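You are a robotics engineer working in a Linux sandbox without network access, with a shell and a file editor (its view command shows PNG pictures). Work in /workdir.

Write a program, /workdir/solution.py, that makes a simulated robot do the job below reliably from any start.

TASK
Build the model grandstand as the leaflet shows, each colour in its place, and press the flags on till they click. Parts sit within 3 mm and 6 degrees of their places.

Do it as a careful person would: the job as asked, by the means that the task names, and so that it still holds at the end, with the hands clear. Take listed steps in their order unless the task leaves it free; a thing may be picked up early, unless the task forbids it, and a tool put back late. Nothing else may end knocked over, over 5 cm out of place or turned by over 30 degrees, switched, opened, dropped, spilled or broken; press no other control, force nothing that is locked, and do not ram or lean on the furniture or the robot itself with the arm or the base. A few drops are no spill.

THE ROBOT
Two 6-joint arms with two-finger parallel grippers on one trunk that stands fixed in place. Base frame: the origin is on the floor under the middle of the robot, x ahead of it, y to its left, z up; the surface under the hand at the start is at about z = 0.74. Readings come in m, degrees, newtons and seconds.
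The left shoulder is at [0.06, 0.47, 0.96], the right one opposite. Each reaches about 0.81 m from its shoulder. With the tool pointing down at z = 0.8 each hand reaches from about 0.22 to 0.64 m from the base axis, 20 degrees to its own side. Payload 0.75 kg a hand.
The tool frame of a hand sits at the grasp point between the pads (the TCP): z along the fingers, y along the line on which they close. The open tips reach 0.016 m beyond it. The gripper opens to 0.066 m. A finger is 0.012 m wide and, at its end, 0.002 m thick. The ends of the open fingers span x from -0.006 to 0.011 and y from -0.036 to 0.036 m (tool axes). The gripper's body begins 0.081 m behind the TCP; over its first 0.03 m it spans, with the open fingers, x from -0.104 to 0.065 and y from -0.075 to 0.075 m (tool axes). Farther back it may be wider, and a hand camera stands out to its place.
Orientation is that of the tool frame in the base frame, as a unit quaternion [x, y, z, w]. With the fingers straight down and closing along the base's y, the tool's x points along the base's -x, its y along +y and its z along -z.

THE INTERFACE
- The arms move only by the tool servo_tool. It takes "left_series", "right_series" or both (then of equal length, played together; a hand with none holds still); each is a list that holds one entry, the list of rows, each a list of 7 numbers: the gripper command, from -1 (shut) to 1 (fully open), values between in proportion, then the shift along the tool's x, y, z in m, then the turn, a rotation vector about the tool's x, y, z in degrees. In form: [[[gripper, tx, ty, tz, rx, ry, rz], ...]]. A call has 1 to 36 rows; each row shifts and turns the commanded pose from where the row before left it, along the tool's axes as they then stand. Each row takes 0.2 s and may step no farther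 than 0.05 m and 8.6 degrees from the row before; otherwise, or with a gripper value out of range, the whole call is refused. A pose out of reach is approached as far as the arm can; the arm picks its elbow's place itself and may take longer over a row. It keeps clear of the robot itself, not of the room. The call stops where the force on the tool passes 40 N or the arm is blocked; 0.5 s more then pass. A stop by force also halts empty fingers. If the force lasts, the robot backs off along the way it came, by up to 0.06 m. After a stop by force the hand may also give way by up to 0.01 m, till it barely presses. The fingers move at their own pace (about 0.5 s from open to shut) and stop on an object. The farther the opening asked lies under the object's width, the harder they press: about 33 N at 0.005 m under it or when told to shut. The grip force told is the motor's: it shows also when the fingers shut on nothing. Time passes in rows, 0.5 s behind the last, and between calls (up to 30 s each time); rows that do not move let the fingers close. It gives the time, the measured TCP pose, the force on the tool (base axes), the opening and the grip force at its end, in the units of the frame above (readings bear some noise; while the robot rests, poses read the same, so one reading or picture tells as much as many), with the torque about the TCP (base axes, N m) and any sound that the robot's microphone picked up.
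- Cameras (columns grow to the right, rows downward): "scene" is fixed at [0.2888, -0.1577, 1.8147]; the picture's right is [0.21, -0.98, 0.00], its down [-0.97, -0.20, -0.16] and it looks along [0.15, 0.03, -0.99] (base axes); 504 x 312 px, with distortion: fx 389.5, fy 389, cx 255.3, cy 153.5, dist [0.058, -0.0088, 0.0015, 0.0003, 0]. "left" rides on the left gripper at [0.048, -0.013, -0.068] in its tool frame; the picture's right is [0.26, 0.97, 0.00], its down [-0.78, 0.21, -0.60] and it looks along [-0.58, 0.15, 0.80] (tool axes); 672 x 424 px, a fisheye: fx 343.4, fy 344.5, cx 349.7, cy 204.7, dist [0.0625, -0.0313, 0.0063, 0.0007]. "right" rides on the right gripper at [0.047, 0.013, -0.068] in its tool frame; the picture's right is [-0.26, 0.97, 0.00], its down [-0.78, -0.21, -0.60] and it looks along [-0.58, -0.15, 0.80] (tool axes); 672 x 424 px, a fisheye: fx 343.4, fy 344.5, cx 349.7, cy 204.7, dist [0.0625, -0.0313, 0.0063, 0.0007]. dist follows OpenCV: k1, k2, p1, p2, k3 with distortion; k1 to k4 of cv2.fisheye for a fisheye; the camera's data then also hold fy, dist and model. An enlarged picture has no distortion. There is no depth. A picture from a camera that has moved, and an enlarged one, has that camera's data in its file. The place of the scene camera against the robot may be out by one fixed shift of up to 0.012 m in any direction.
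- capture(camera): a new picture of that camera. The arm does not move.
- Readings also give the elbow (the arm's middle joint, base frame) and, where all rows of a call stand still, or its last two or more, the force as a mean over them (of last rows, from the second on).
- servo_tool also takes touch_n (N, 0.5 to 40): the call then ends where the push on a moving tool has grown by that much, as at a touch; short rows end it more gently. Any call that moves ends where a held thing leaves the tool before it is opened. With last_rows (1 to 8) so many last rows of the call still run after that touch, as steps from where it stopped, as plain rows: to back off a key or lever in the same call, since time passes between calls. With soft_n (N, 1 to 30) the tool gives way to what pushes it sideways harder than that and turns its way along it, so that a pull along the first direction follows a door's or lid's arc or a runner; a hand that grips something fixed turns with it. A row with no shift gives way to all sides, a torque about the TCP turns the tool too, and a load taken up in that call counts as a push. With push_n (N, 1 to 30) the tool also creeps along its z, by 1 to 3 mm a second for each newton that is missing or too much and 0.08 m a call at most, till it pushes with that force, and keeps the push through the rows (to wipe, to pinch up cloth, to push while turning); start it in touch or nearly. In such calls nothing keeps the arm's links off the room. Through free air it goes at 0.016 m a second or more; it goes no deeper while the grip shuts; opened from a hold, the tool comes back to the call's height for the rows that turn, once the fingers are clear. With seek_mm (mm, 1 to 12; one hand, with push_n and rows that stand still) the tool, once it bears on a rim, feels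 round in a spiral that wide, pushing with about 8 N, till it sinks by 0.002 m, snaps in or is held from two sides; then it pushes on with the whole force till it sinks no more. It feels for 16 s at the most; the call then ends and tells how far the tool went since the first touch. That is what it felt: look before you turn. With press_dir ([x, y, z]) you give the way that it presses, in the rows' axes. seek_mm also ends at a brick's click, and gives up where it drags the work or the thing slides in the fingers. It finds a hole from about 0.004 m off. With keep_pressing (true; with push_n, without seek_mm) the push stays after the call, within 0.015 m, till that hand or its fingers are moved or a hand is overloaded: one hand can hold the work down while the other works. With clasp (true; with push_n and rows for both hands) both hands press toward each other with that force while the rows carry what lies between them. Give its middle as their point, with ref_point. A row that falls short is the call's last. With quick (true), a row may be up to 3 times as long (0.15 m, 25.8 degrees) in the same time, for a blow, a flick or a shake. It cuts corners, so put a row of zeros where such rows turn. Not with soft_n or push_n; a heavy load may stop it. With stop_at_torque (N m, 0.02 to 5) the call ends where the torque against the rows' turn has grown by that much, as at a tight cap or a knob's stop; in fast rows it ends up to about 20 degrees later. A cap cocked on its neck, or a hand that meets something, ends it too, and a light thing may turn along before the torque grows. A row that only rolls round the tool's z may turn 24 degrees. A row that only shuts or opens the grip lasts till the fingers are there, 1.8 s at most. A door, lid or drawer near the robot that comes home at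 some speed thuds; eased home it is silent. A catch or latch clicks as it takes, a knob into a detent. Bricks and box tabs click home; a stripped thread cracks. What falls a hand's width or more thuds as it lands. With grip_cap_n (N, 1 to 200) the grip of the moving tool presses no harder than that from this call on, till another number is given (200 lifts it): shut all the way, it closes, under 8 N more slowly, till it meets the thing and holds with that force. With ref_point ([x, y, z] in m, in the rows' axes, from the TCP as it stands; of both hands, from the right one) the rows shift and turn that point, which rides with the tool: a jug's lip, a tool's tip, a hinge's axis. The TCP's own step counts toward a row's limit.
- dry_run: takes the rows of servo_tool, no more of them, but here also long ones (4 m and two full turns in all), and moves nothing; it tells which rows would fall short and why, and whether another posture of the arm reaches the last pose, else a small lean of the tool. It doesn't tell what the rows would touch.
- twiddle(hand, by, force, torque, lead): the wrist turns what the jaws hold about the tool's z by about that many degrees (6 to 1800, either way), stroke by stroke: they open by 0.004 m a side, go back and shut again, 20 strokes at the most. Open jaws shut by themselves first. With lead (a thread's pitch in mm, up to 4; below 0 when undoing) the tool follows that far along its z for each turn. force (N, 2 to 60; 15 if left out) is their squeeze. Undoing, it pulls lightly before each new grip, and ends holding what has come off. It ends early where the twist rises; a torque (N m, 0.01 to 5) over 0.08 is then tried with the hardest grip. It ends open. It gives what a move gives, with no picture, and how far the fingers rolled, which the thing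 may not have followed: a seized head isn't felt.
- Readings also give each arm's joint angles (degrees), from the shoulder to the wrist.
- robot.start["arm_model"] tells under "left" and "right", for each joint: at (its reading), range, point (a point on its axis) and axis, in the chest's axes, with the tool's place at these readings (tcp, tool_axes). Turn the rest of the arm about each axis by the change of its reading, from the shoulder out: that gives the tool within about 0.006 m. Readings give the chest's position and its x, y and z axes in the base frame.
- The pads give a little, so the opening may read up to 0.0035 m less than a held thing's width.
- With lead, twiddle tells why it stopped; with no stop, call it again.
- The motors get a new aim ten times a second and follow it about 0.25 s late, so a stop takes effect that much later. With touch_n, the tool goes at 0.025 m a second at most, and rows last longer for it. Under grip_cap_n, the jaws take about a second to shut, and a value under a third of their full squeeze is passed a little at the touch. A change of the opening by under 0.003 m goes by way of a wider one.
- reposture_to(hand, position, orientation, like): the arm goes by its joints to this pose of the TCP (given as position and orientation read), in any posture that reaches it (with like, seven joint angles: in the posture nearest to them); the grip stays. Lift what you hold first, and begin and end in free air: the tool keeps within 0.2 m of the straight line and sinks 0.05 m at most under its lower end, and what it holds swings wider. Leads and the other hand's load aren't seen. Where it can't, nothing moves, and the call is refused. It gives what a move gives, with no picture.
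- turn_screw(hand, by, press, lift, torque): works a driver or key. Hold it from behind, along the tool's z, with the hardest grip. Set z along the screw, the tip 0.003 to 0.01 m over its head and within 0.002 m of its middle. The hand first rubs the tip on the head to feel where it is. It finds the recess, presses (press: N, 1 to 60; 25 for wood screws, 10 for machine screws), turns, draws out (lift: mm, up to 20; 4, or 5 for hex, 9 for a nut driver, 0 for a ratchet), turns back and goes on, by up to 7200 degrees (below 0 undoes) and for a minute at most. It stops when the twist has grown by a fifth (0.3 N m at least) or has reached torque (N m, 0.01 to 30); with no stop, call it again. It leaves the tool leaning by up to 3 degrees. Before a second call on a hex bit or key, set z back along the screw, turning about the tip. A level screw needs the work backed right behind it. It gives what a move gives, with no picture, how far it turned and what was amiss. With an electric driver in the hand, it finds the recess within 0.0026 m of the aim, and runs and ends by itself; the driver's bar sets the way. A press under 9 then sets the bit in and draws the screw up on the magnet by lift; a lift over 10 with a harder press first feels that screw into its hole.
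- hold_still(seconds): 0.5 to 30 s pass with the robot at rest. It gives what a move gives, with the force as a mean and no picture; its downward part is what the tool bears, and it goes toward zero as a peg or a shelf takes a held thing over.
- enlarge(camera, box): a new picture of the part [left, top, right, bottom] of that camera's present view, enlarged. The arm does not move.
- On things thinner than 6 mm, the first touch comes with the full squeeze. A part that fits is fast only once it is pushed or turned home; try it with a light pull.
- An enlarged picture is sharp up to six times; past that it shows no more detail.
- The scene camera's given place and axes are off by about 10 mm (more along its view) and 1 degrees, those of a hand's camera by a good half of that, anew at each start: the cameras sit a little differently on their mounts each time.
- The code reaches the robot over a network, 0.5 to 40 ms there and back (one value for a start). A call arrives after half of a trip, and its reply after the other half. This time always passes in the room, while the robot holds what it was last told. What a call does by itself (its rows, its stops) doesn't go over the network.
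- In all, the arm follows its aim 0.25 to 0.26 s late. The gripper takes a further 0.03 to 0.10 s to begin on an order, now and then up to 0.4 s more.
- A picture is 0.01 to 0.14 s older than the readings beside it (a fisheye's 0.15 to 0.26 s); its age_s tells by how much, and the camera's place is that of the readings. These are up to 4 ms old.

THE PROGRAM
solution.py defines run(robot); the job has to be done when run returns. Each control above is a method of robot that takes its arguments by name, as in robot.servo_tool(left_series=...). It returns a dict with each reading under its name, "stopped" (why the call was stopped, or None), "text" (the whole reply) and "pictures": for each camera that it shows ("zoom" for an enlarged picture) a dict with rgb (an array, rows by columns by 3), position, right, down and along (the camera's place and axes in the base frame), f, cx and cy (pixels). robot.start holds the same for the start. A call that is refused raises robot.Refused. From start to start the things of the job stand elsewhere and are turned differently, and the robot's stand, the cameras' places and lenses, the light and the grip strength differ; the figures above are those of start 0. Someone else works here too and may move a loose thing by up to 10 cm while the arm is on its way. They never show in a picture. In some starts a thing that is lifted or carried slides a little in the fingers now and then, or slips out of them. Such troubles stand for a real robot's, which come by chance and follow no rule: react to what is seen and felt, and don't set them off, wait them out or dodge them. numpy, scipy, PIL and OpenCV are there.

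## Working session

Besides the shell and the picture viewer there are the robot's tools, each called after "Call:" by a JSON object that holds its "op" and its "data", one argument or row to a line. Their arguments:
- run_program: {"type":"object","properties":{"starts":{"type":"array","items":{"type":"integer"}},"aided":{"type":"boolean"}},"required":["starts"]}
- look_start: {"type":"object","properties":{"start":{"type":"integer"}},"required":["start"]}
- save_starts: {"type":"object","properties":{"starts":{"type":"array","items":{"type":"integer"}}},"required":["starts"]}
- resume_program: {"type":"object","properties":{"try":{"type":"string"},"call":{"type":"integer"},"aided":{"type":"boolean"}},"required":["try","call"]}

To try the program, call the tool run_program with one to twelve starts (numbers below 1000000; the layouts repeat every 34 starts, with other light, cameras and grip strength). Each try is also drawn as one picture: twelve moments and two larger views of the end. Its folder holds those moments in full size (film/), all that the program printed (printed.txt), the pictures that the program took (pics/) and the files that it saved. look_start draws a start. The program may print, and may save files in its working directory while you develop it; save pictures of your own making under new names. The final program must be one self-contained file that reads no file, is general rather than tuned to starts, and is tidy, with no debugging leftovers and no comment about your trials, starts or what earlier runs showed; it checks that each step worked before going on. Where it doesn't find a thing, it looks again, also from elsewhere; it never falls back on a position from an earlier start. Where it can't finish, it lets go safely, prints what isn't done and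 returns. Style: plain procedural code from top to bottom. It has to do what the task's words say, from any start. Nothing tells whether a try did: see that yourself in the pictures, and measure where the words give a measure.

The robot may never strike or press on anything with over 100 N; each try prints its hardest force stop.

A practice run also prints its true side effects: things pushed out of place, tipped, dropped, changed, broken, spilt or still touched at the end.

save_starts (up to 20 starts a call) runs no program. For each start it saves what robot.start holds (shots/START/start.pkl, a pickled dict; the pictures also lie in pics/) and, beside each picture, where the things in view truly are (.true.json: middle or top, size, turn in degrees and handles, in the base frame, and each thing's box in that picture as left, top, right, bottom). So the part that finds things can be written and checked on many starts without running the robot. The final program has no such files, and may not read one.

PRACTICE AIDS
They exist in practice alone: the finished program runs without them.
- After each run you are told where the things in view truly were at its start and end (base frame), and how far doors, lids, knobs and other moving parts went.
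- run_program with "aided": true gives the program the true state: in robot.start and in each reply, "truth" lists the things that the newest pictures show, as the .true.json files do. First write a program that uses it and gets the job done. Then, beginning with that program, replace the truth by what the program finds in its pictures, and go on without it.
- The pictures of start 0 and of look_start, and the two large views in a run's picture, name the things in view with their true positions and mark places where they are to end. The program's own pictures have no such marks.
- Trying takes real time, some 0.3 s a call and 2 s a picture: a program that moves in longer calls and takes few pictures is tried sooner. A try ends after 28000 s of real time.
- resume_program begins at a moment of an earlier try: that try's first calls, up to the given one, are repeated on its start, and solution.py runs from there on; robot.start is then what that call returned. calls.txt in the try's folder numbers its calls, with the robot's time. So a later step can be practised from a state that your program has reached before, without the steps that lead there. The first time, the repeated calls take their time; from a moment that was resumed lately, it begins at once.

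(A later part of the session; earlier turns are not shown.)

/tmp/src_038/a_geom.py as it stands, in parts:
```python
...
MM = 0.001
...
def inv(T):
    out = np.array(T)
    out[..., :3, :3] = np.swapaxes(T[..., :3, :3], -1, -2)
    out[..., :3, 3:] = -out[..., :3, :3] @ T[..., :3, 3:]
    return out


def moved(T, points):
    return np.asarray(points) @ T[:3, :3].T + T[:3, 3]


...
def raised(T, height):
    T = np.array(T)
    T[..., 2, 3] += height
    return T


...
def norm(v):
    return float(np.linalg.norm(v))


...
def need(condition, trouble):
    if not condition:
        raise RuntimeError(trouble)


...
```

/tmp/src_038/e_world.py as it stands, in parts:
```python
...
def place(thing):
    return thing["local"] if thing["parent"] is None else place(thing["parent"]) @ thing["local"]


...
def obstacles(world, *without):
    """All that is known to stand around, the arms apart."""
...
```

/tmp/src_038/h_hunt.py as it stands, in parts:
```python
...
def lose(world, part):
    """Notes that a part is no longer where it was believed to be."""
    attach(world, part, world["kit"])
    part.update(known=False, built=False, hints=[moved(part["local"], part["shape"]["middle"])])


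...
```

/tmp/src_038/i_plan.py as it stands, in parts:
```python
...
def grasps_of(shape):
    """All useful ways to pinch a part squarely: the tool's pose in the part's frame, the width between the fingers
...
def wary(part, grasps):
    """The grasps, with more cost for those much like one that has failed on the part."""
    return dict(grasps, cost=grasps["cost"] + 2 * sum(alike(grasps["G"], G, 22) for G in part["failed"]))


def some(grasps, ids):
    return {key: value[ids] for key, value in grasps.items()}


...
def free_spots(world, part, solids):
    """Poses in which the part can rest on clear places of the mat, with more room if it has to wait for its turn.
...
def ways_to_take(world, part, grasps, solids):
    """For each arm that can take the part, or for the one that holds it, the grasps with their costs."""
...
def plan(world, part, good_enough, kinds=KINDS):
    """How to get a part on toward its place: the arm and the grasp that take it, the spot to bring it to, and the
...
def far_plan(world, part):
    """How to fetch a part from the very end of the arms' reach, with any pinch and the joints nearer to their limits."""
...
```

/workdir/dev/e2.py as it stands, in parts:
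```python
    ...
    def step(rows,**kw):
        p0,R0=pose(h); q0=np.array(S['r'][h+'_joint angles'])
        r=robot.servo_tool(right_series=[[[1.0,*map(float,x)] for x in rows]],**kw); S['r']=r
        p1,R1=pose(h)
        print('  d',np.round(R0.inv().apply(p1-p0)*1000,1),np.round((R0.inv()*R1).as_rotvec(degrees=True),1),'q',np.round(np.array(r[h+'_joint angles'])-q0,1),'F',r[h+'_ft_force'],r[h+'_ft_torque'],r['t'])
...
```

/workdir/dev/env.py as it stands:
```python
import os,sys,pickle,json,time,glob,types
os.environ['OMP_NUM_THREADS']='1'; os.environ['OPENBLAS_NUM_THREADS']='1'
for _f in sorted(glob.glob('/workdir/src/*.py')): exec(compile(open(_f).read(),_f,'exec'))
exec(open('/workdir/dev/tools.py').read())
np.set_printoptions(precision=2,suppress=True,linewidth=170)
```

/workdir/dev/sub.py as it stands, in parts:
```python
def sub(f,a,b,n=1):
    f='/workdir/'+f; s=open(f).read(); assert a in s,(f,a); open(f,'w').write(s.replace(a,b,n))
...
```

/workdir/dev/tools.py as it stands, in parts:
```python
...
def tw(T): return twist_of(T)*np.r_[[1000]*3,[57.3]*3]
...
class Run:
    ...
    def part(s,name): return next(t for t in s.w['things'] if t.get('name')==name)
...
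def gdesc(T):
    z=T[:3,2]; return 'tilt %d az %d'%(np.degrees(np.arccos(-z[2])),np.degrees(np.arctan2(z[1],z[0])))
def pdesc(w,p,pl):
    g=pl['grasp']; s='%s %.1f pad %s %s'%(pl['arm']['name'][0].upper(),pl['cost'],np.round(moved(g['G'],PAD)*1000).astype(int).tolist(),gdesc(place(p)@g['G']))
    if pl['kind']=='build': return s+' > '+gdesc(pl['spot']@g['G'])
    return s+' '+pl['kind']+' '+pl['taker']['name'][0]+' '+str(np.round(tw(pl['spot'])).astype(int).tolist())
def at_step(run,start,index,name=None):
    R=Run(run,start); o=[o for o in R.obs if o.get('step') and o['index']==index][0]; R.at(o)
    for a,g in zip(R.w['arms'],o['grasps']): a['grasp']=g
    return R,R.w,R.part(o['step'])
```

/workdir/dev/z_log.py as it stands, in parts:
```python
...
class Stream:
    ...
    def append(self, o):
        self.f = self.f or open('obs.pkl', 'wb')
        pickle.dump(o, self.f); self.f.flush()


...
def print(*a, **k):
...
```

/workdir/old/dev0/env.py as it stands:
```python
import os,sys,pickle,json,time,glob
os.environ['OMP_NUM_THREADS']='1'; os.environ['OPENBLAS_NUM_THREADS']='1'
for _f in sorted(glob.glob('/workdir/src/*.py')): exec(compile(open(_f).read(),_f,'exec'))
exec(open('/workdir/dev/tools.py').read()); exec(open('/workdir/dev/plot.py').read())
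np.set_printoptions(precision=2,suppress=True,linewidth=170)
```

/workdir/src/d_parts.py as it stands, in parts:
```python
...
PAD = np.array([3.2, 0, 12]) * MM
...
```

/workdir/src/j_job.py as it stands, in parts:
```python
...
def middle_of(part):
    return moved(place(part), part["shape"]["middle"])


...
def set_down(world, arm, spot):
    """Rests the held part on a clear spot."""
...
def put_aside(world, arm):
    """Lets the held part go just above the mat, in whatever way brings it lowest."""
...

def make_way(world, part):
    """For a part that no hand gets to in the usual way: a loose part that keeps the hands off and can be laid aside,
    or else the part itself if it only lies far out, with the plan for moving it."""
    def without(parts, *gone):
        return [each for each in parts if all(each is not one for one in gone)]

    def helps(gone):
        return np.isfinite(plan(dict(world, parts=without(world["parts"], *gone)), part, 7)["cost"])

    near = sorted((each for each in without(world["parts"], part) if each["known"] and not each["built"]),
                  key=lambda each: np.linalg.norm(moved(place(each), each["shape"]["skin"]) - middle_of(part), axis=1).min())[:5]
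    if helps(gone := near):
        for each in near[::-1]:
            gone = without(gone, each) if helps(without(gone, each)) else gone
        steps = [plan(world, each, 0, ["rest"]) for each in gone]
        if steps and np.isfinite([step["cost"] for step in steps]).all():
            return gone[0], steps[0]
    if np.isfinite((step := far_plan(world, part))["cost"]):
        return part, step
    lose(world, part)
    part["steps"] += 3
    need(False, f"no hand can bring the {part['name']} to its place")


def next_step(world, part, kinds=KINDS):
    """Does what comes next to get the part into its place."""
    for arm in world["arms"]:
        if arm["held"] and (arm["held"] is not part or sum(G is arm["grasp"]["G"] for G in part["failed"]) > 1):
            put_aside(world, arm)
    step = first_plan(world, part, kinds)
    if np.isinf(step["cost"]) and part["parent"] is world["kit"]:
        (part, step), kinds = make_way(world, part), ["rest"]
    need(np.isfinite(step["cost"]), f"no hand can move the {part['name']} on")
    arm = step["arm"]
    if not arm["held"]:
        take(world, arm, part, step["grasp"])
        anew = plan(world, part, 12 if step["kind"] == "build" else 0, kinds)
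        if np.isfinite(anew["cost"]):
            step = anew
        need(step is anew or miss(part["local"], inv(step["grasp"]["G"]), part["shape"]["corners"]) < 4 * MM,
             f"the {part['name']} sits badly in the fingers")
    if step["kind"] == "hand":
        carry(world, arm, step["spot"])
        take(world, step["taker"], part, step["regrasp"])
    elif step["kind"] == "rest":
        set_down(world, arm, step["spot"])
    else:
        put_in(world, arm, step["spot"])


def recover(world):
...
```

View /tmp/e1.png

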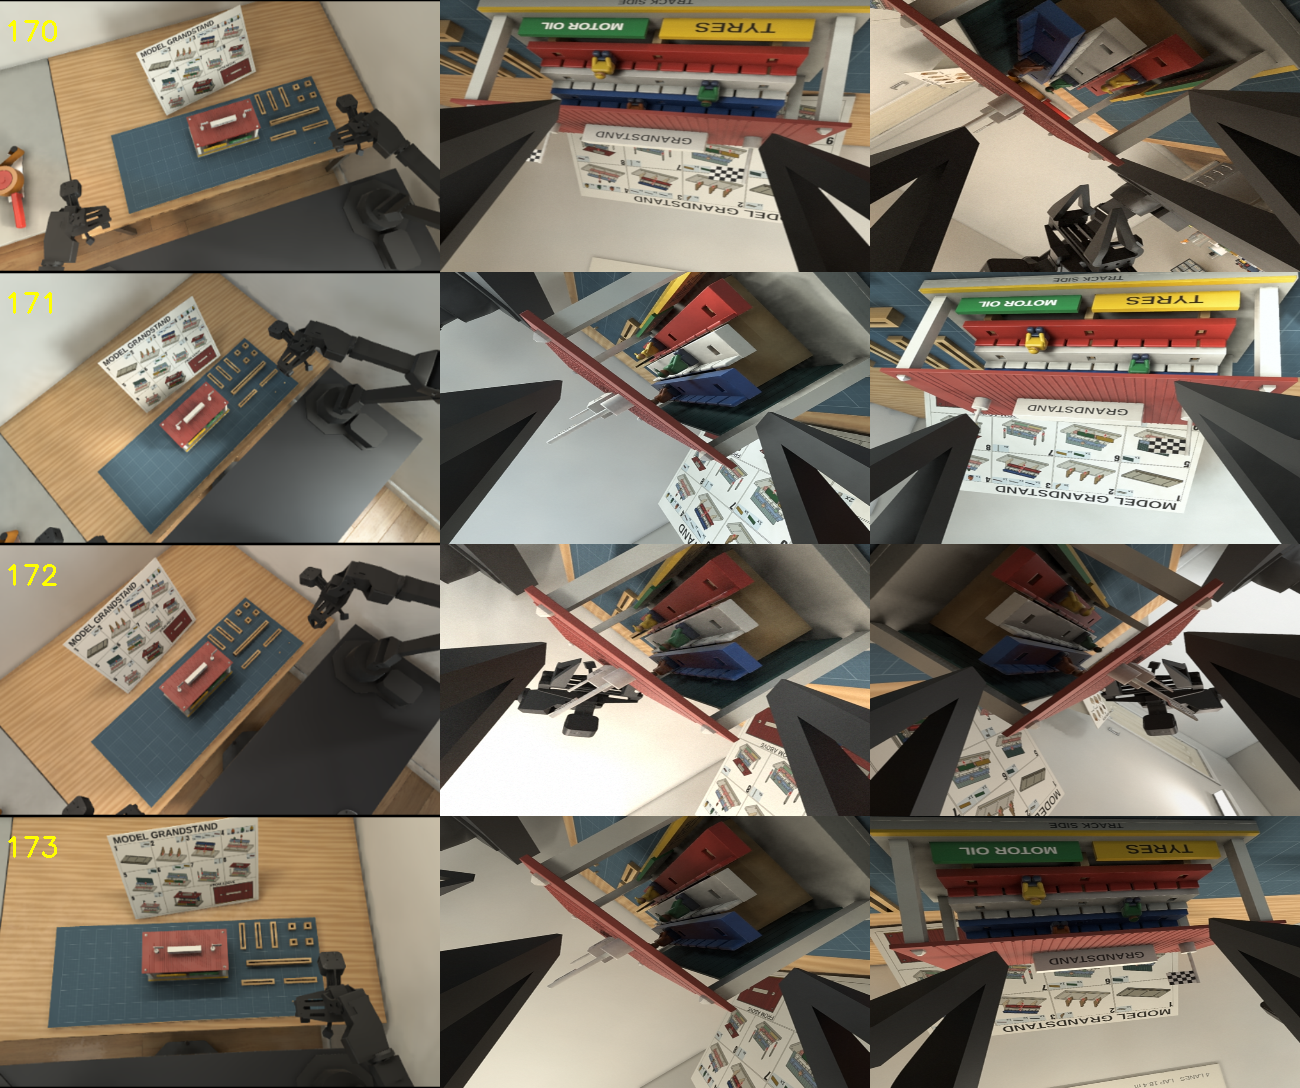

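View /tmp/e2.png

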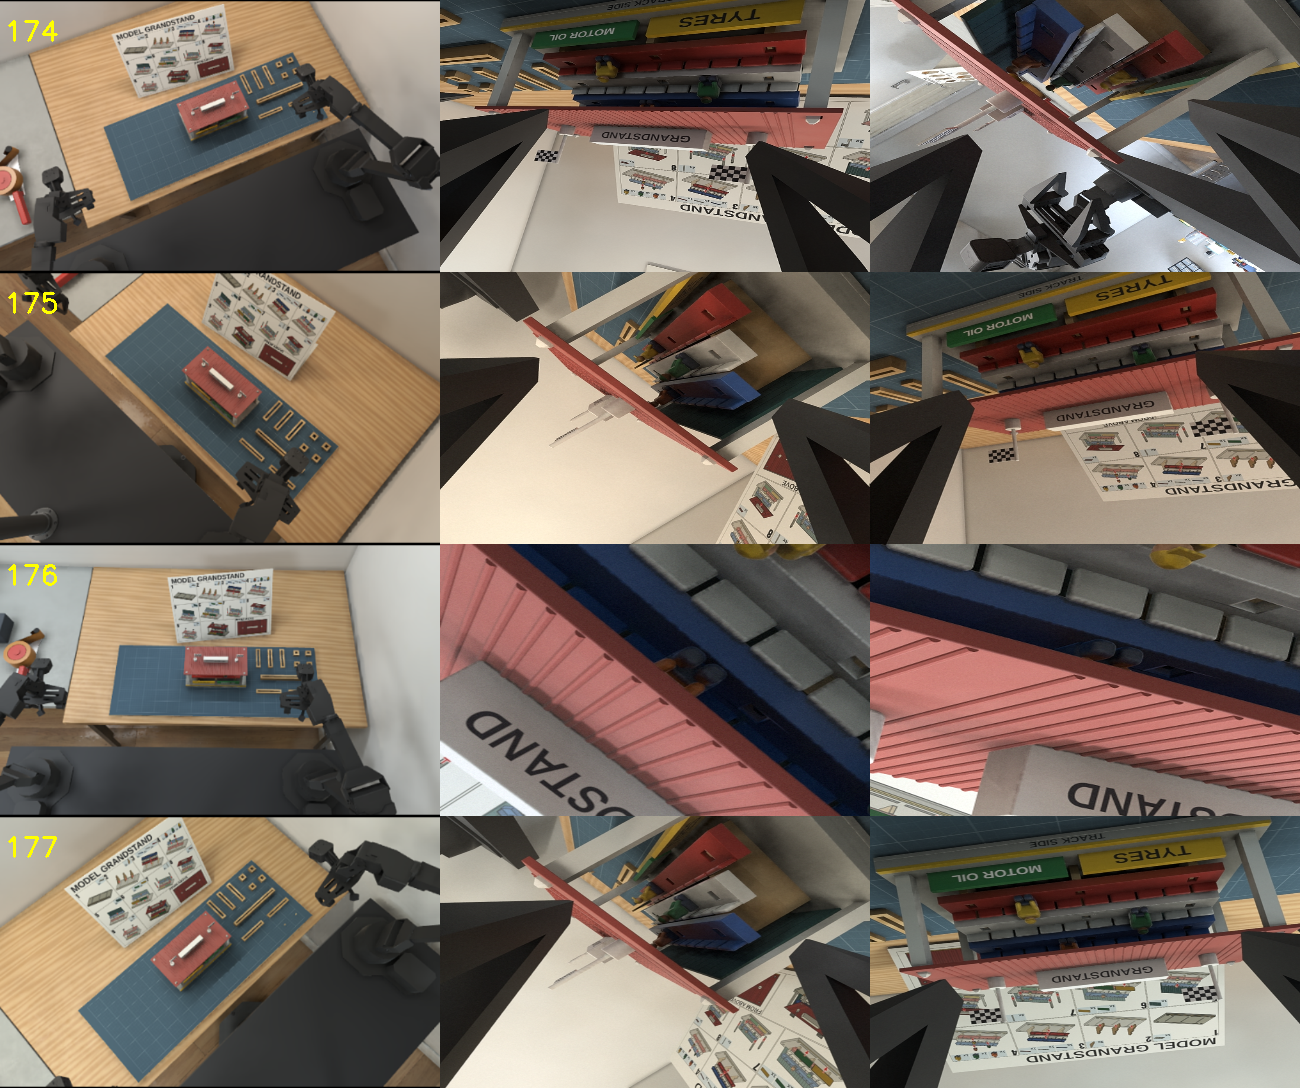

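View /tmp/e3.png

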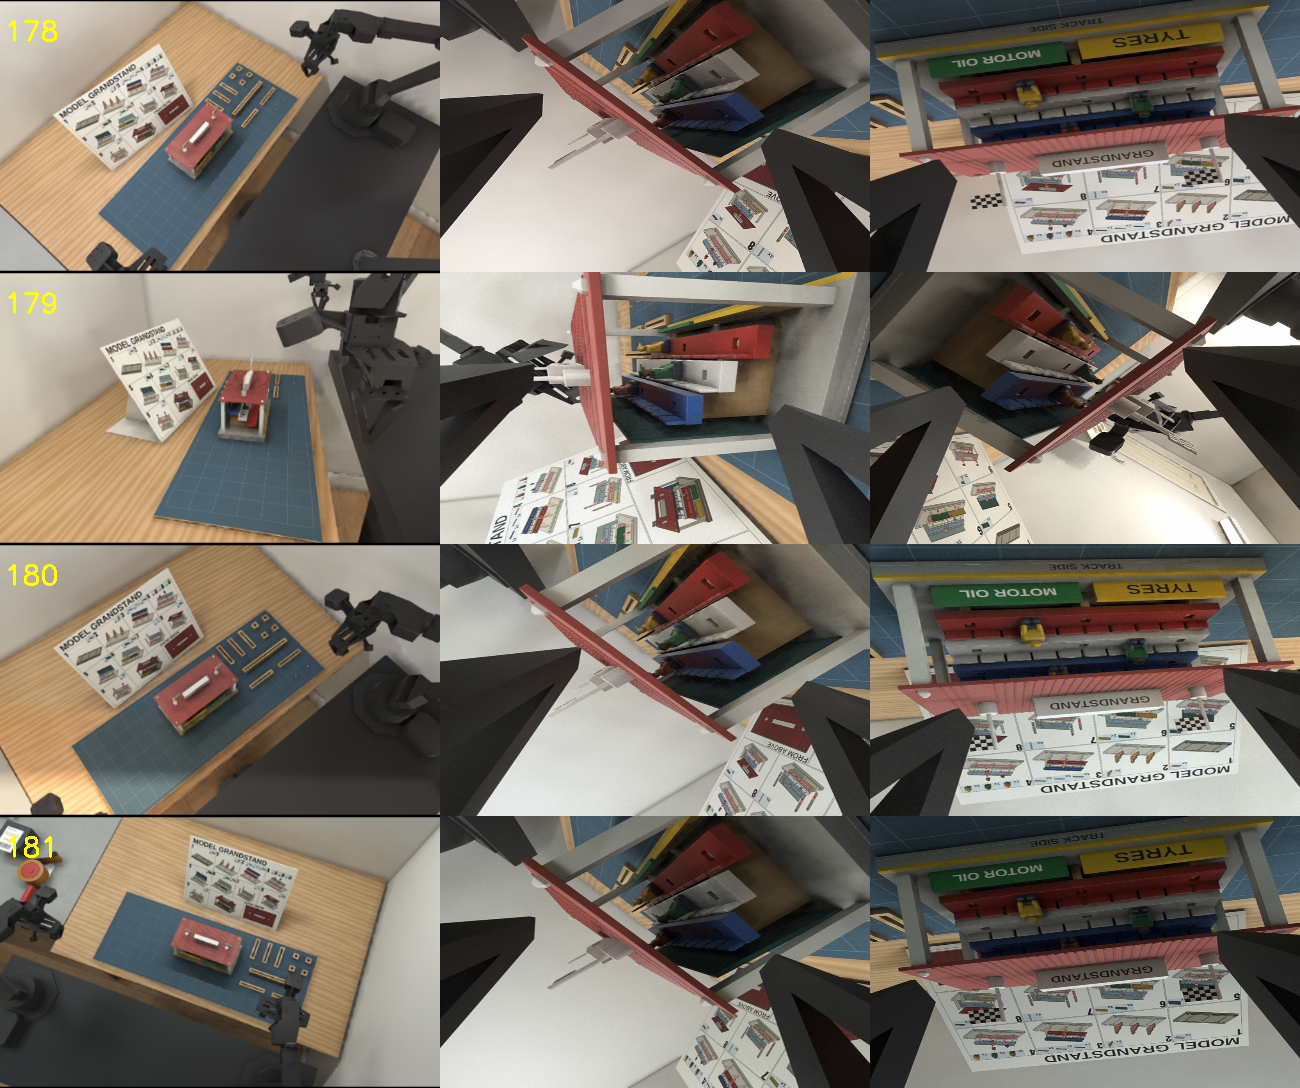

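```bash
cd /workdir && grep -E "STEP|PLAN|TROUBLE|HUNT|ASIDE|REVIEW" runs/037_start151/log.txt | cut -c1-150 | awk '$1>=300 && $1<=720' | head -70; python - <<'EOF'
import glob,re
for d in sorted(glob.glob('/workdir/runs/03[0-8]_start*')):
    try: L=[l.split('STEP ')[1].strip() for l in open(d+'/log.txt') if ' STEP ' in l]
    except: continue
    grp=lambda n: [k for k,s in enumerate(('frame','row','figure','wall','board','post','roof','flag')) if s in n][0]
    last={}
    for i,n in enumerate(L): last[n]=i
    seq=[grp(n) for n in sorted(last,key=last.get)]
    if seq!=sorted(seq): print(d.split('/')[-1], int(d.split('start')[-1])%34, ''.join(map(str,seq)))
EOF
```

```text
 311  488.0 STEP green figure
 311  488.0 PLAN green figure right 2.4 pad [ 0.5  0.  16.6] w 15.0 tilt 30 az 141 build  
 322  508.6 PLAN green figure right 1.3 pad [ 0.23  0.01 17.05] w 15.0 tilt 30 az 141 build  
 342  537.3 STEP orange figure
 342  537.3 PLAN orange figure NONE
 342  537.3 PLAN orange figure right 2.3 pad [ 0.5  0.  16.6] w 15.0 tilt 15 az 170 build  
 342  537.3 PLAN orange figure right 2.3 pad [ 0.5  0.  16.6] w 15.0 tilt 15 az 170 build  
 342  537.3 PLAN orange figure right 3.6 pad [ 0.5  0.  18.1] w 10.0 tilt 30 az -101 build  
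 342  537.3 PLAN orange figure right 3.6 pad [ 0.5  0.  18.1] w 10.0 tilt 30 az -101 build  
 342  537.3 PLAN orange figure right 3.9 pad [ 0.5 -3.  18.1] w 10.0 tilt 30 az -101 build  
 342  537.3 PLAN orange figure NONE
 342  537.3 PLAN wall NONE
 342  537.3 TROUBLE no hand can bring the orange figure to its place
 342  537.3 STEP orange figure
 351  570.9 HUNT orange figure True [   7.99 -320.32  -17.32    5.38   -1.45  168.16]
 351  570.9 PLAN orange figure NONE
 351  570.9 PLAN orange figure right 2.8 pad [ 0.5  0.  16.6] w 15.0 tilt 18 az 166 build  
 351  570.9 PLAN orange figure right 2.8 pad [ 0.5  0.  16.6] w 15.0 tilt 18 az 166 build  
 351  570.9 PLAN orange figure right 3.8 pad [ 0.5  0.  18.1] w 10.0 tilt 29 az -108 build  
 351  570.9 PLAN orange figure right 3.8 pad [ 0.5  0.  18.1] w 10.0 tilt 29 az -108 build  
 351  570.9 PLAN orange figure right 4.7 pad [ 0.5  0.  18.1] w 10.0 tilt 44 az -105 build  
 351  570.9 PLAN orange figure NONE
 351  570.9 PLAN wall NONE
 351  570.9 TROUBLE no hand can bring the orange figure to its place
 351  570.9 STEP wall
 351  570.9 PLAN wall right 1.3 pad [  0.   -16.17  95.5 ] w 4.0 tilt 30 az 90 build  
 361  602.5 PLAN wall right 0.8 pad [ -0.1  -16.48  95.79] w 4.0 tilt 29 az 89 build  
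 380  629.5 STEP yellow board
 380  629.5 PLAN yellow board right 3.8 pad [  0.   -30.67  29.  ] w 4.0 tilt 0 az 161 build  
 391  651.1 PLAN yellow board right 2.9 pad [ -0.22 -30.13  29.04] w 4.0 tilt 0 az -17 build  
 419  685.4 STEP green board
 419  685.4 PLAN green board right 2.2 pad [  0.   -15.33  29.  ] w 4.0 tilt 0 az 159 build  
 429  702.9 PLAN green board right 1.9 pad [ -0.14 -15.46  28.64] w 4.0 tilt 0 az -124 build  
 449  728.6 STEP back left post
 449  728.6 PLAN back left post right 3.9 pad [ 0.    0.   98.33] w 10.0 tilt 0 az 160 park [ 419. -139.  752.   -0.    0.  -90.] 
 459  752.4 PLAN back left post right 3.5 pad [-0.07 -0.1  98.7 ] w 10.0 tilt 0 az 88 park [ 419. -139.  752.   -0.    0.  -90.] 
 482  789.4 STEP back left post
 482  789.4 PLAN back left post left 1.8 pad [ 0.    0.   98.33] w 10.0 tilt 59 az -89 build  
 494  810.3 PLAN back left post left 0.7 pad [ 0.02 -0.03 99.23] w 10.0 tilt 60 az -90 build  
 519  844.5 STEP front left post
 519  844.5 PLAN front left post right 1.5 pad [ 0.    0.   84.67] w 10.0 tilt 29 az -90 build  
 530  867.2 PLAN front left post right 0.7 pad [ 0.12  0.05 84.55] w 10.0 tilt 29 az -90 build  
 565  927.5 STEP back right post
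 565  927.5 PLAN back right post right 1.0 pad [ 0.    0.   98.33] w 10.0 tilt 14 az 0 build  
 576  950.7 PLAN back right post right 0.6 pad [ 0.71 -0.05 98.41] w 10.0 tilt 14 az 3 build  
 599  983.4 STEP front right post
 599  983.4 PLAN front right post right 0.4 pad [ 0.    0.   84.67] w 10.0 tilt 14 az 0 build  
 609 1005.0 PLAN front right post right 0.1 pad [-0.79 -0.1  85.76] w 10.0 tilt 14 az 0 build  
 632 1033.9 STEP orange figure
 644 1063.1 HUNT orange figure True [   8.95 -321.02  -17.5     0.52   -0.    169.39]
 644 1063.1 PLAN orange figure right 2.2 pad [ 0.5  0.  16.6] w 15.0 tilt 30 az 169 build  
 656 1087.7 PLAN orange figure right 0.9 pad [ 0.14 -0.03 16.46] w 15.0 tilt 31 az 170 build  
 676 1115.5 REVIEW
 681 1123.3 STEP roof
 681 1123.3 PLAN roof left 1.2 pad [ 0.  0. 18.] w 16.0 tilt 29 az 8 build  
 693 1146.6 PLAN roof left 0.6 pad [ 0.06  0.17 17.28] w 16.0 tilt 28 az 6 build  
 720 1194.2 STEP left flag
 720 1194.2 PLAN left flag right 7.6 pad [ 0.  0. 10.] w 13.0 tilt 0 az -81 rest [311. -19. 746.   0.   0.   0.] 
032_start21 21 0001112234455552
032_start24 24 0044555503
033_start24 24 7000
034_start82 14 0001112234455552677
037_start144 8 0011122234455556770
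037_start151 15 0001112234455552677
037_start167 31 0001112234455552
038_start161 25 000112234455551
```

View /workdir/runs/040_start170/film.png

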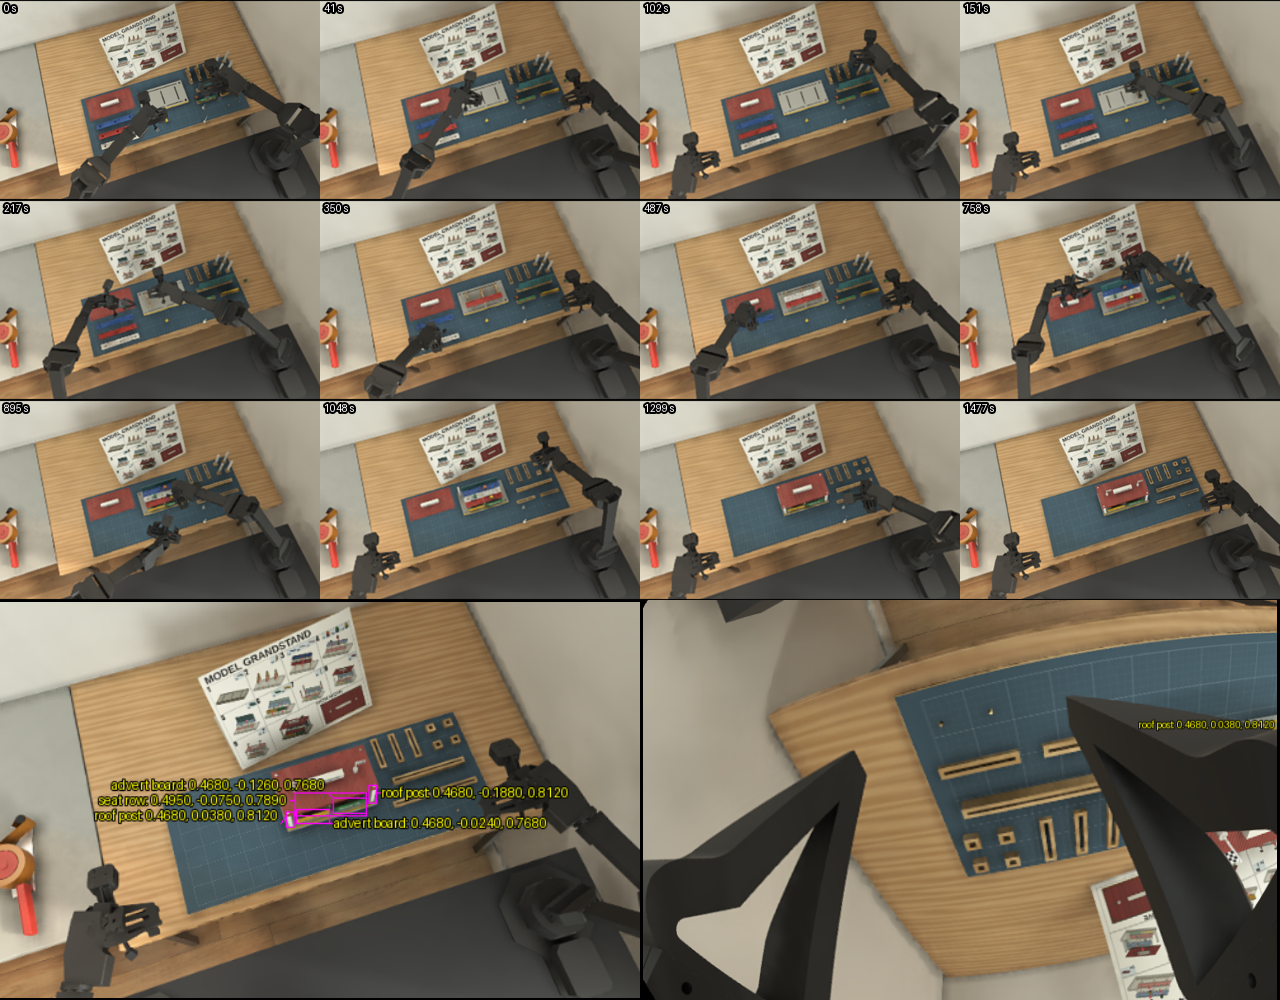

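```bash
cd /workdir && grep -E "STEP orange" runs/034_start82/log.txt runs/037_start151/log.txt; ls -d runs/*_start{13,47,81,115,149,48,49,14,15}; cat > /tmp/t3.py <<'EOF'
exec(open('/workdir/dev/env.py').read())
run,start,idx=map(int,sys.argv[1:4])
R,w,p=at_step(run,start,idx); p['known']=True
print(p['name'],tw(p['local']))
def without(parts,*gone): return [e for e in parts if all(e is not o for o in gone)]
near=sorted((e for e in without(w['parts'],p) if e['known'] and not e['built']),key=lambda e: np.linalg.norm(moved(place(e),e['shape']['skin'])-middle_of(p),axis=1).min())[:7]
for e in near:
    t=time.time(); pl=plan(w,e,0,['rest']); print(e['name'],np.round(e['local'][:3,3]*1000),'%.1f'%(time.time()-t),pdesc(w,e,pl) if 'grasp' in pl else None)
posts=[e for e in near if 'post' in e['name']]
for n in range(1,len(posts)+1):
    for c in itertools.combinations(posts,n):
        t=time.time(); pl=plan(dict(w,parts=without(w['parts'],*c)),p,7); print([e['name'] for e in c],'%.1f'%(time.time()-t),pdesc(w,p,pl) if 'grasp' in pl else None,flush=True)
EOF
python /tmp/t3.py 37 151 342
```

```text
runs/034_start82/log.txt: 351  553.5 STEP orange figure
runs/034_start82/log.txt: 351  553.5 STEP orange figure
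runs/034_start82/log.txt: 662 1106.3 STEP orange figure
runs/034_start82/log.txt: 690 1167.2 STEP orange figure
runs/037_start151/log.txt: 342  537.3 STEP orange figure
runs/037_start151/log.txt: 342  537.3 STEP orange figure
runs/037_start151/log.txt: 632 1033.9 STEP orange figure
runs/007_start15
runs/015_start14
runs/015_start15
runs/023_start13
runs/023_start14
runs/024_start13
runs/024_start14
runs/025_start14
runs/026_start15
runs/027_start47
runs/027_start49
runs/029_start47
runs/029_start48
runs/034_start81
orange figure [   9.45 -320.89  -14.92    0.87    0.55  169.46]
wall [ -20. -290.  -18.] 2.0 None
back left post [  45. -345.  -18.] 5.5 R 9.2 pad [0, 0, 104] tilt 59 az -89 rest l [311, 194, 751, 90, 0, 0]
back right post [  45. -397.  -18.] 3.5 R 10.4 pad [0, 0, 108] tilt 59 az -89 rest r [351, 140, 751, 90, 0, 0]
front left post [ 100. -345.  -18.] 6.7 R 11.5 pad [0, 0, 98] tilt 44 az -90 rest l [311, 194, 751, 90, 0, 0]
yellow board [ -82. -355.  -18.] 1.6 None
green board [ -82. -220.  -18.] 0.7 None
front right post [ 100. -397.  -18.] 5.8 None
['back left post'] 5.9 R 14.8 pad [0, -1, 20] tilt 28 az -131 rest r [354, 27, 746, 0, 0, 30]
['back right post'] 3.5 None
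['front left post'] 5.1 R 17.7 pad [0, -1, 20] tilt 38 az -142 rest r [351, -140, 746, 0, 0, -90]
['front right post'] 3.7 None
['back left post', 'back right post'] 5.1 R 14.8 pad [0, -1, 20] tilt 28 az -131 rest r [354, 27, 746, 0, 0, 30]
['back left post', 'front left post'] 2.5 R 11.9 pad [-1, 0, 14] tilt 30 az -160 > tilt 29 az 30
['back left post', 'front right post'] 5.1 R 14.8 pad [0, -1, 20] tilt 28 az -131 rest r [354, 27, 746, 0, 0, 30]
['back right post', 'front left post'] 5.3 R 17.7 pad [0, -1, 20] tilt 38 az -142 rest r [351, -140, 746, 0, 0, -90]
['back right post', 'front right post'] 3.9 None
['front left post', 'front right post'] 5.3 R 17.7 pad [0, -1, 20] tilt 38 az -142 rest r [351, -140, 746, 0, 0, -90]
['back left post', 'back right post', 'front left post'] 0.3 R 2.9 pad [0, 0, 18] tilt 15 az 170 > tilt 14 az 0
['back left post', 'back right post', 'front right post'] 5.3 R 14.8 pad [0, -1, 20] tilt 28 az -131 rest r [354, 27, 746, 0, 0, 30]
['back left post', 'front left post', 'front right post'] 2.5 R 11.9 pad [-1, 0, 14] tilt 30 az -160 > tilt 29 az 30
['back right post', 'front left post', 'front right post'] 5.4 R 17.7 pad [0, -1, 20] tilt 38 az -142 rest r [351, -140, 746, 0, 0, -90]
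['back left post', 'back right post', 'front left post', 'front right post'] 0.5 R 2.1 pad [1, 0, 17] tilt 30 az 170 > tilt 29 az 0ls: cannot access 'runs/*_start115': No such file or directory
ls: cannot access 'runs/*_start149': No such file or directory
```

```bash
cd /workdir && python - <<'EOF'
exec(open('/workdir/dev/sub.py').read())
sub('src/j_job.py','''    if helps(gone := near):
        for each in near[::-1]:
            gone = without(gone, each) if helps(without(gone, each)) else gone
        steps = [plan(world, each, 0, ["rest"]) for each in gone]
        if steps and np.isfinite([step["cost"] for step in steps]).all():
            return gone[0], steps[0]
''','''    steps = {each["name"]: plan(world, each, 0, ["rest"]) for each in near} if helps(near) else {}
    gone = [each for each in near if steps and np.isfinite(steps[each["name"]]["cost"])]
    if gone and helps(gone):
        for each in gone[::-1]:
            gone = without(gone, each) if len(gone) > 1 and helps(without(gone, each)) else gone
        return gone[0], steps[gone[0]["name"]]
''')
EOF
cat > /tmp/t4.py <<'EOF'
exec(open('/workdir/dev/env.py').read())
for a in sys.argv[1:]:
    run,start,idx=map(int,a.split(','))
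    R,w,p=at_step(run,start,idx); p['known']=True
    for _ in range(4):
        pl=plan(w,p,7)
        if np.isfinite(pl['cost']): print(start,'then',p['name'],pdesc(w,p,pl),flush=True); break
        t=time.time()
        try: q,pl=make_way(w,p)
        except RuntimeError as e: print(start,e); break
        print(start,p['name'],'->',q['name'],pdesc(w,q,pl),'%.0fs'%(time.time()-t),flush=True)
        q['local']=inv(place(w['kit']))@pl['spot']
EOF
(python /tmp/t4.py 37,151,342 38,165,248 > /tmp/o1 2>&1 & python /tmp/t4.py 34,82,351 38,201,771 > /tmp/o2 2>&1; wait); sleep 8; cat /tmp/o1 /tmp/o2
```

```text
151 orange figure -> back left post R 9.2 pad [0, 0, 104] tilt 59 az -89 rest l [311, 194, 751, 90, 0, 0] 31s
151 then orange figure R 14.8 pad [0, -1, 20] tilt 28 az -131 rest r [354, 27, 746, 0, 0, 30]
165 yellow figure -> front left post R 11.6 pad [0, 0, 98] tilt 45 az -89 rest l [310, 203, 751, 90, 0, 0] 79s
165 then yellow figure R 22.1 pad [0, 3, 17] tilt 1 az 40 rest r [309, -114, 754, 88, 24, 24]
82 no hand can bring the orange figure to its place
201 right flag -> right flag R 10.0 pad [0, 0, 48] tilt 50 az 19 rest r [401, -231, 746, 0, 0, 0] 8s
201 then right flag R 2.2 pad [0, 0, 10] tilt 14 az 90 > tilt 14 az 90
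```

```bash
cd /workdir && python /tmp/t3.py 34 82 351; grep -E "orange" runs/034_start81/log.txt | grep -E "PLAN|TROUBLE|STEP" | cut -c1-140; grep -E "orange" runs/034_start82/log.txt | grep -E "PLAN|TROUBLE|STEP|HUNT" | cut -c1-140 | tail -12
```

```text
orange figure [ 140.45 -383.41  -21.67  -28.16    9.33 -142.35]
front right post [ 100. -397.  -18.] 3.5 None
front left post [ 100. -345.  -18.] 4.5 R 11.9 pad [0, 0, 104] tilt 44 az 90 rest l [364, 201, 751, -1, 127, -127]
back right post [  45. -397.  -18.] 2.5 R 12.6 pad [0, 0, 108] tilt 60 az -89 rest r [417, 63, 751, 81, -46, -46]
back left post [  45. -345.  -18.] 3.6 R 10.5 pad [0, 0, 104] tilt 44 az 90 rest l [364, 201, 751, -1, 127, -127]
wall [ -20. -290.  -18.] 1.4 None
yellow board [ -82. -355.  -18.] 1.4 None
green board [ -82. -220.  -18.] 0.5 None
['front right post'] 3.9 None
['front left post'] 2.9 None
['back right post'] 2.9 None
['back left post'] 2.9 None
['front right post', 'front left post'] 2.0 R 9.4 pad [0, 0, 18] tilt 29 az 57 rest r [367, -289, 746, 0, 0, 121]
['front right post', 'back right post'] 5.0 R 14.0 pad [2, 0, 17] tilt 29 az 57 rest r [367, -289, 746, 0, 0, 121]
['front right post', 'back left post'] 3.2 None
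['front left post', 'back right post'] 3.2 None
['front left post', 'back left post'] 3.2 None
['back right post', 'back left post'] 3.2 None
['front right post', 'front left post', 'back right post'] 2.4 R 7.5 pad [2, 0, 14] tilt 29 az 57 rest r [367, -235, 746, 0, 0, 121]
['front right post', 'front left post', 'back left post'] 2.0 R 9.4 pad [0, 0, 18] tilt 29 az 57 rest r [367, -289, 746, 0, 0, 121]
['front right post', 'back right post', 'back left post'] 5.0 R 14.0 pad [2, 0, 17] tilt 29 az 57 rest r [367, -289, 746, 0, 0, 121]
['front left post', 'back right post', 'back left post'] 3.1 None
['front right post', 'front left post', 'back right post', 'back left post'] 2.6 R 7.5 pad [2, 0, 14] tilt 29 az 57 rest r [367, -235, 746, 0, 0, 121]
 367  596.7 STEP orange figure
 367  596.7 PLAN orange figure NONE
 367  596.7 PLAN orange figure right 12.0 pad [ 0.5 -4.5 16.6] w 10.0 tilt 16 az -35 rest [ 372. -133.  754.  -81.  -47.   47.] 
 367  596.7 PLAN orange figure right 12.0 pad [ 0.5 -4.5 16.6] w 10.0 tilt 16 az -35 rest [ 372. -133.  754.  -81.  -47.   47.] 
 367  596.7 PLAN orange figure right 12.0 pad [ 0.5 -4.5 16.6] w 10.0 tilt 16 az -35 rest [ 372. -133.  754.  -81.  -47.   47.] 
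 367  596.7 PLAN orange figure right 12.1 pad [ 0.5 -4.5 16.6] w 10.0 tilt 16 az -35 rest [ 372. -133.  754.  -81.  -47.   47.] 
 367  596.7 PLAN orange figure NONE
 367  596.7 PLAN orange figure NONE
 388  678.3 STEP orange figure
 388  678.3 PLAN orange figure NONE
 388  678.3 PLAN orange figure right 12.0 pad [ 0.5 -4.5 16.6] w 10.0 tilt 16 az -35 rest [ 372. -133.  753.  -81.  -47.   47.] 
 388  678.3 PLAN orange figure right 12.0 pad [ 0.5 -4.5 16.6] w 10.0 tilt 16 az -35 rest [ 372. -133.  753.  -81.  -47.   47.] 
 388  678.3 PLAN orange figure right 12.0 pad [ 0.5 -4.5 16.6] w 10.0 tilt 16 az -35 rest [ 372. -133.  753.  -81.  -47.   47.] 
 388  678.3 PLAN orange figure right 12.0 pad [ 0.5 -4.5 16.6] w 10.0 tilt 16 az -35 rest [ 372. -133.  753.  -81.  -47.   47.] 
 388  678.3 PLAN orange figure right 12.1 pad [ 0.5 -4.5 16.6] w 10.0 tilt 16 az -35 rest [ 372. -133.  753.  -81.  -47.   47.] 
 388  678.3 PLAN orange figure NONE
 408  741.2 STEP orange figure
 408  741.2 PLAN orange figure right 12.1 pad [ 0.5 -4.5 16.6] w 10.0 tilt 16 az -35 rest [ 372. -133.  753.  -81.  -47.   47.] 
 419  760.6 PLAN orange figure right 8.6 pad [ 0.54 -4.81 15.88] w 10.0 tilt 15 az -36 rest [ 372. -133.  753.  -81.  -47.   47.] 
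 428  781.0 STEP orange figure
 428  781.0 PLAN orange figure right 4.5 pad [ 0.5 -3.  18.1] w 10.0 tilt 30 az -29 build  
 439  799.6 PLAN orange figure right 3.0 pad [ 0.53 -1.53 17.36] w 10.0 tilt 30 az -29 build  
 360  603.7 PLAN orange figure right 7.2 pad [ 2.5   0.   14.35] w 15.0 tilt 29 az 56 rest [ 367. -235.  746.   -0.    0.  121.] 
 360  603.7 PLAN orange figure right 11.9 pad [ 0.87 -0.5  14.35] w 16.4 tilt 8 az 19 rest [ 371. -239.  746.   -0.   -0.  -29.] 
 360  603.7 PLAN orange figure NONE
 360  603.7 PLAN orange figure NONE
 360  603.7 TROUBLE no hand can bring the orange figure to its place
 662 1106.3 STEP orange figure
 671 1126.9 HUNT orange figure True [ 138.23 -382.76  -19.45  -26.01    8.58 -141.47]
 671 1126.9 PLAN orange figure right 5.9 pad [ 2.5   0.   14.35] w 15.0 tilt 30 az 56 rest [ 407. -290.  747.   -0.    0.  151.] 
 682 1149.3 PLAN orange figure right 4.5 pad [ 2.58 -0.07 15.26] w 15.0 tilt 30 az 56 rest [ 407. -290.  747.   -0.    0.  151.] 
 690 1167.2 STEP orange figure
 690 1167.2 PLAN orange figure right 2.4 pad [-1.5  0.  16.6] w 15.0 tilt 44 az 150 build  
 702 1188.2 PLAN orange figure right 1.0 pad [-1.84 -0.03 16.73] w 15.0 tilt 44 az 154 build  
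```

```bash
cd /workdir && python - <<'EOF'
s=open('src/j_job.py').read()
a=s.index('def make_way('); b=s.index('def next_step(')
new='''def make_way(world, part):
    """For a part that no hand gets to in the usual way: a loose part that keeps the hands off it, or off such a one,
    and can be laid aside, or else the part itself if it only lies far out, with the plan for moving it."""
    def without(parts, *gone):
        return [each for each in parts if all(each is not one for one in gone)]

    def helps(gone):
        return np.isfinite(plan(dict(world, parts=without(world["parts"], *gone)), part, 7)["cost"])

    def gap(other):
        return np.linalg.norm(moved(place(other), other["shape"]["skin"]) - middle_of(part), axis=1).min()

    loose = [each for each in without(world["parts"], part) if each["known"] and not each["built"] and not each["shape"]["panel"]]
    near = sorted((each for each in loose if gap(each) < 0.14), key=gap)[:5]
    if near and helps(gone := near):
        for each in near[::-1]:
            gone = without(gone, each) if helps(without(gone, each)) else gone
        for each in gone + without(near, *gone):
            if np.isfinite((step := plan(world, each, 0, ["rest"]))["cost"]):
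                return each, step
    if np.isfinite((step := far_plan(world, part))["cost"]):
        return part, step
    lose(world, part)
    part["steps"] += 3
    need(False, f"no hand can bring the {part['name']} to its place")


'''
open('src/j_job.py','w').write(s[:a]+new+s[b:])
EOF
sed -i 's/range(4)/range(6)/' /tmp/t4.py
(python /tmp/t4.py 37,151,342 38,165,248 38,201,771 > /tmp/o1 2>&1 & python /tmp/t4.py 34,82,351 34,81,367 > /tmp/o2 2>&1; wait); cat /tmp/o1 /tmp/o2
```

```text
151 orange figure -> back left post R 9.2 pad [0, 0, 104] tilt 59 az -89 rest l [311, 194, 751, 90, 0, 0] 20s
151 then orange figure R 14.8 pad [0, -1, 20] tilt 28 az -131 rest r [354, 27, 746, 0, 0, 30]
165 yellow figure -> front left post R 11.6 pad [0, 0, 98] tilt 45 az -89 rest l [310, 203, 751, 90, 0, 0] 53s
165 then yellow figure R 22.1 pad [0, 3, 17] tilt 1 az 40 rest r [309, -114, 754, 88, 24, 24]
201 right flag -> right flag R 10.0 pad [0, 0, 48] tilt 50 az 19 rest r [401, -231, 746, 0, 0, 0] 5s
201 then right flag R 2.2 pad [0, 0, 10] tilt 14 az 90 > tilt 14 az 90
82 orange figure -> front left post R 11.9 pad [0, 0, 104] tilt 44 az 90 rest l [364, 201, 751, -1, 127, -127] 22s
82 orange figure -> back right post R 12.7 pad [0, 0, 108] tilt 60 az -89 rest r [418, 9, 751, 81, -46, -46] 16s
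82 no hand can bring the orange figure to its place
81 orange figure -> front left post R 11.9 pad [0, 0, 104] tilt 45 az 90 rest l [356, 201, 751, 0, 127, -127] 18s
81 orange figure -> front right post R 11.2 pad [0, 2, 71] tilt 44 az -89 rest r [357, 39, 751, 90, 0, 0] 12s
81 then orange figure R 12.1 pad [0, -5, 17] tilt 16 az -35 rest r [372, -133, 754, -81, -47, 47]
```

```bash
cd /workdir && cat > /tmp/t5.py <<'EOF'
exec(open('/workdir/dev/env.py').read())
R,w,p=at_step(34,82,351); p['known']=True
print(place(w['kit'])[:3,3])
P={e['name']:e for e in w['parts']}
def info(e):
    sol=obstacles(w,e); g=grasps_of(e['shape'])
    for arm,own in ways_to_take(w,e,g,sol):
        Ts=place(e)@own['G']; tilt=np.degrees(np.arccos(-Ts[:,2,2])); k=own['cost'].argmin()
        print('  ',e['name'],arm['name'],len(tilt),'tilts',np.unique(np.round(tilt/15)*15),'best %.1f'%own['cost'][k],gdesc(Ts[k]), 'spots',len(free_spots(w,e,sol)))
        for t in np.unique(np.round(tilt/15)*15):
            ids=np.flatnonzero(np.round(tilt/15)*15==t); k=ids[own['cost'][ids].argmin()]; print('      ',t,len(ids),'%.1f'%own['cost'][k],gdesc(Ts[k]),np.round(moved(own['G'][k],PAD)*1000))
    for kinds in (['rest'],['hand']):
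        pl=plan(w,e,0,kinds); print('  ',kinds,pdesc(w,e,pl) if 'grasp' in pl else None)
info(P['front right post'])
for n in ('front left post','back right post'):
    pl=plan(w,P[n],0,['rest']); P[n]['local']=inv(place(w['kit']))@pl['spot']; print('moved',n)
    info(P['front right post'])
info(P['back left post'])
EOF
python /tmp/t5.py
```

```text
[ 0.53 -0.02  0.76]
   front right post right 203 tilts [ 0. 15. 30.] best 0.6 tilt 15 az 0 spots 608
       0.0 54 1.1 tilt 0 az -43 [ 0.  0. 98.]
       15.0 88 0.6 tilt 15 az 0 [ 0.  0. 98.]
       30.0 61 0.8 tilt 30 az 0 [  0.   0. 104.]
   ['rest'] None
   ['hand'] None
moved front left post
   front right post right 205 tilts [ 0. 15. 30.] best 0.6 tilt 15 az 0 spots 296
       0.0 54 1.1 tilt 0 az -43 [ 0.  0. 98.]
       15.0 90 0.6 tilt 15 az 0 [ 0.  0. 98.]
       30.0 61 0.8 tilt 30 az 0 [  0.   0. 104.]
   ['rest'] None
   ['hand'] None
moved back right post
   front right post right 210 tilts [ 0. 15. 30.] best 0.6 tilt 15 az 0 spots 248
       0.0 54 1.0 tilt 0 az -43 [ 0.  0. 85.]
       15.0 95 0.6 tilt 15 az 0 [ 0.  0. 98.]
       30.0 61 0.8 tilt 30 az 0 [  0.   0. 104.]
   ['rest'] None
   ['hand'] None
   back left post right 376 tilts [ 0. 15. 30. 45.] best 0.4 tilt 15 az 0 spots 248
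       0.0 72 0.5 tilt 0 az -43 [ 0.  0. 85.]
       15.0 123 0.4 tilt 15 az 0 [ 0.  0. 85.]
       30.0 113 0.7 tilt 30 az 0 [ 0.  0. 98.]
       45.0 68 1.0 tilt 44 az 90 [ 0.  0. 98.]
   ['rest'] None
   ['hand'] R 6.2 pad [0, 0, 108] tilt 15 az 0 hand l [350, 99, 881, 0, -38, 61]
```

```bash
cd /workdir && python - <<'EOF'
exec(open('/workdir/dev/sub.py').read())
sub('src/j_job.py','''        for each in gone + without(near, *gone):
            if np.isfinite((step := plan(world, each, 0, ["rest"]))["cost"]):
                return each, step
''','''        for planner, each in itertools.product((functools.partial(plan, good_enough=0, kinds=["rest"]), aside_plan), gone):
            if np.isfinite((step := planner(world, each))["cost"]):
                return each, step
''')
sub('src/j_job.py','''    """For a part that no hand gets to in the usual way: a loose part that keeps the hands off it, or off such a one,
    and can be laid aside, or else the part itself if it only lies far out, with the plan for moving it."""''',
'''    """For a part that no hand gets to in the usual way: a loose part that keeps the hands off and can be laid aside,
    or else the part itself if it only lies far out, with the plan for moving it."""''')
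sub('src/j_job.py','''        set_down(world, arm, step["spot"])
    else:
''','''        set_down(world, arm, step["spot"])
    elif step["kind"] == "aside":
        put_aside(world, arm)
    else:
''')
open('src/i_plan.py','a').write('''

def aside_plan(world, part):
    """How to take a standing part that can't be set down quite flat: as far from the side as may be."""
    plans = [dict(cost=np.inf)]
    for arm, own in ways_to_take(world, part, wary(part, grasps_of(part["shape"])), obstacles(world, part)):
        cost = own["cost"] + 10 * np.abs(own["G"][:, 2, 2])
        plans.append(dict(cost=cost.min(), arm=arm, grasp=some(own, cost.argmin()), kind="aside"))
    return min(plans, key=lambda each: each["cost"])
''')
EOF
cat > /tmp/t6.py <<'EOF'
exec(open('/workdir/dev/env.py').read())
R,w,p=at_step(34,82,351); p['known']=True
q,pl=make_way(w,p); print(q['name'],pl['kind']); q['local']=inv(place(w['kit']))@pl['spot']
q,pl=make_way(w,p); print(q['name'],pl['kind'],pl['cost'],gdesc(place(q)@pl['grasp']['G']),moved(pl['grasp']['G'],PAD)*1000)
arm=pl['arm']; arm['held']=q; arm['grasp']=pl['grasp']; arm['width']=0.009; q['parent']=arm['hand']; q['local']=inv(pl['grasp']['G'])
class Stop(Exception): pass
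def carry(world,arm,T):
    T=raised(T,-20*MM); K=inv(place(w['kit']))@T
    print('post ends',moved(K,np.array([[0,0,0],[0,0,0.121]]))*1000,gdesc(T@inv(q['local']))); raise Stop
try: put_aside(w,arm)
except Stop: pass
EOF
python /tmp/t6.py
```

```text
front left post rest
front right post aside 9.47977959660929 tilt 30 az 0 [  0.   0. 104.]
post ends [[-189.97 -191.5   -10.03]
 [-129.93 -244.59   80.62]] tilt 29 az 90
```

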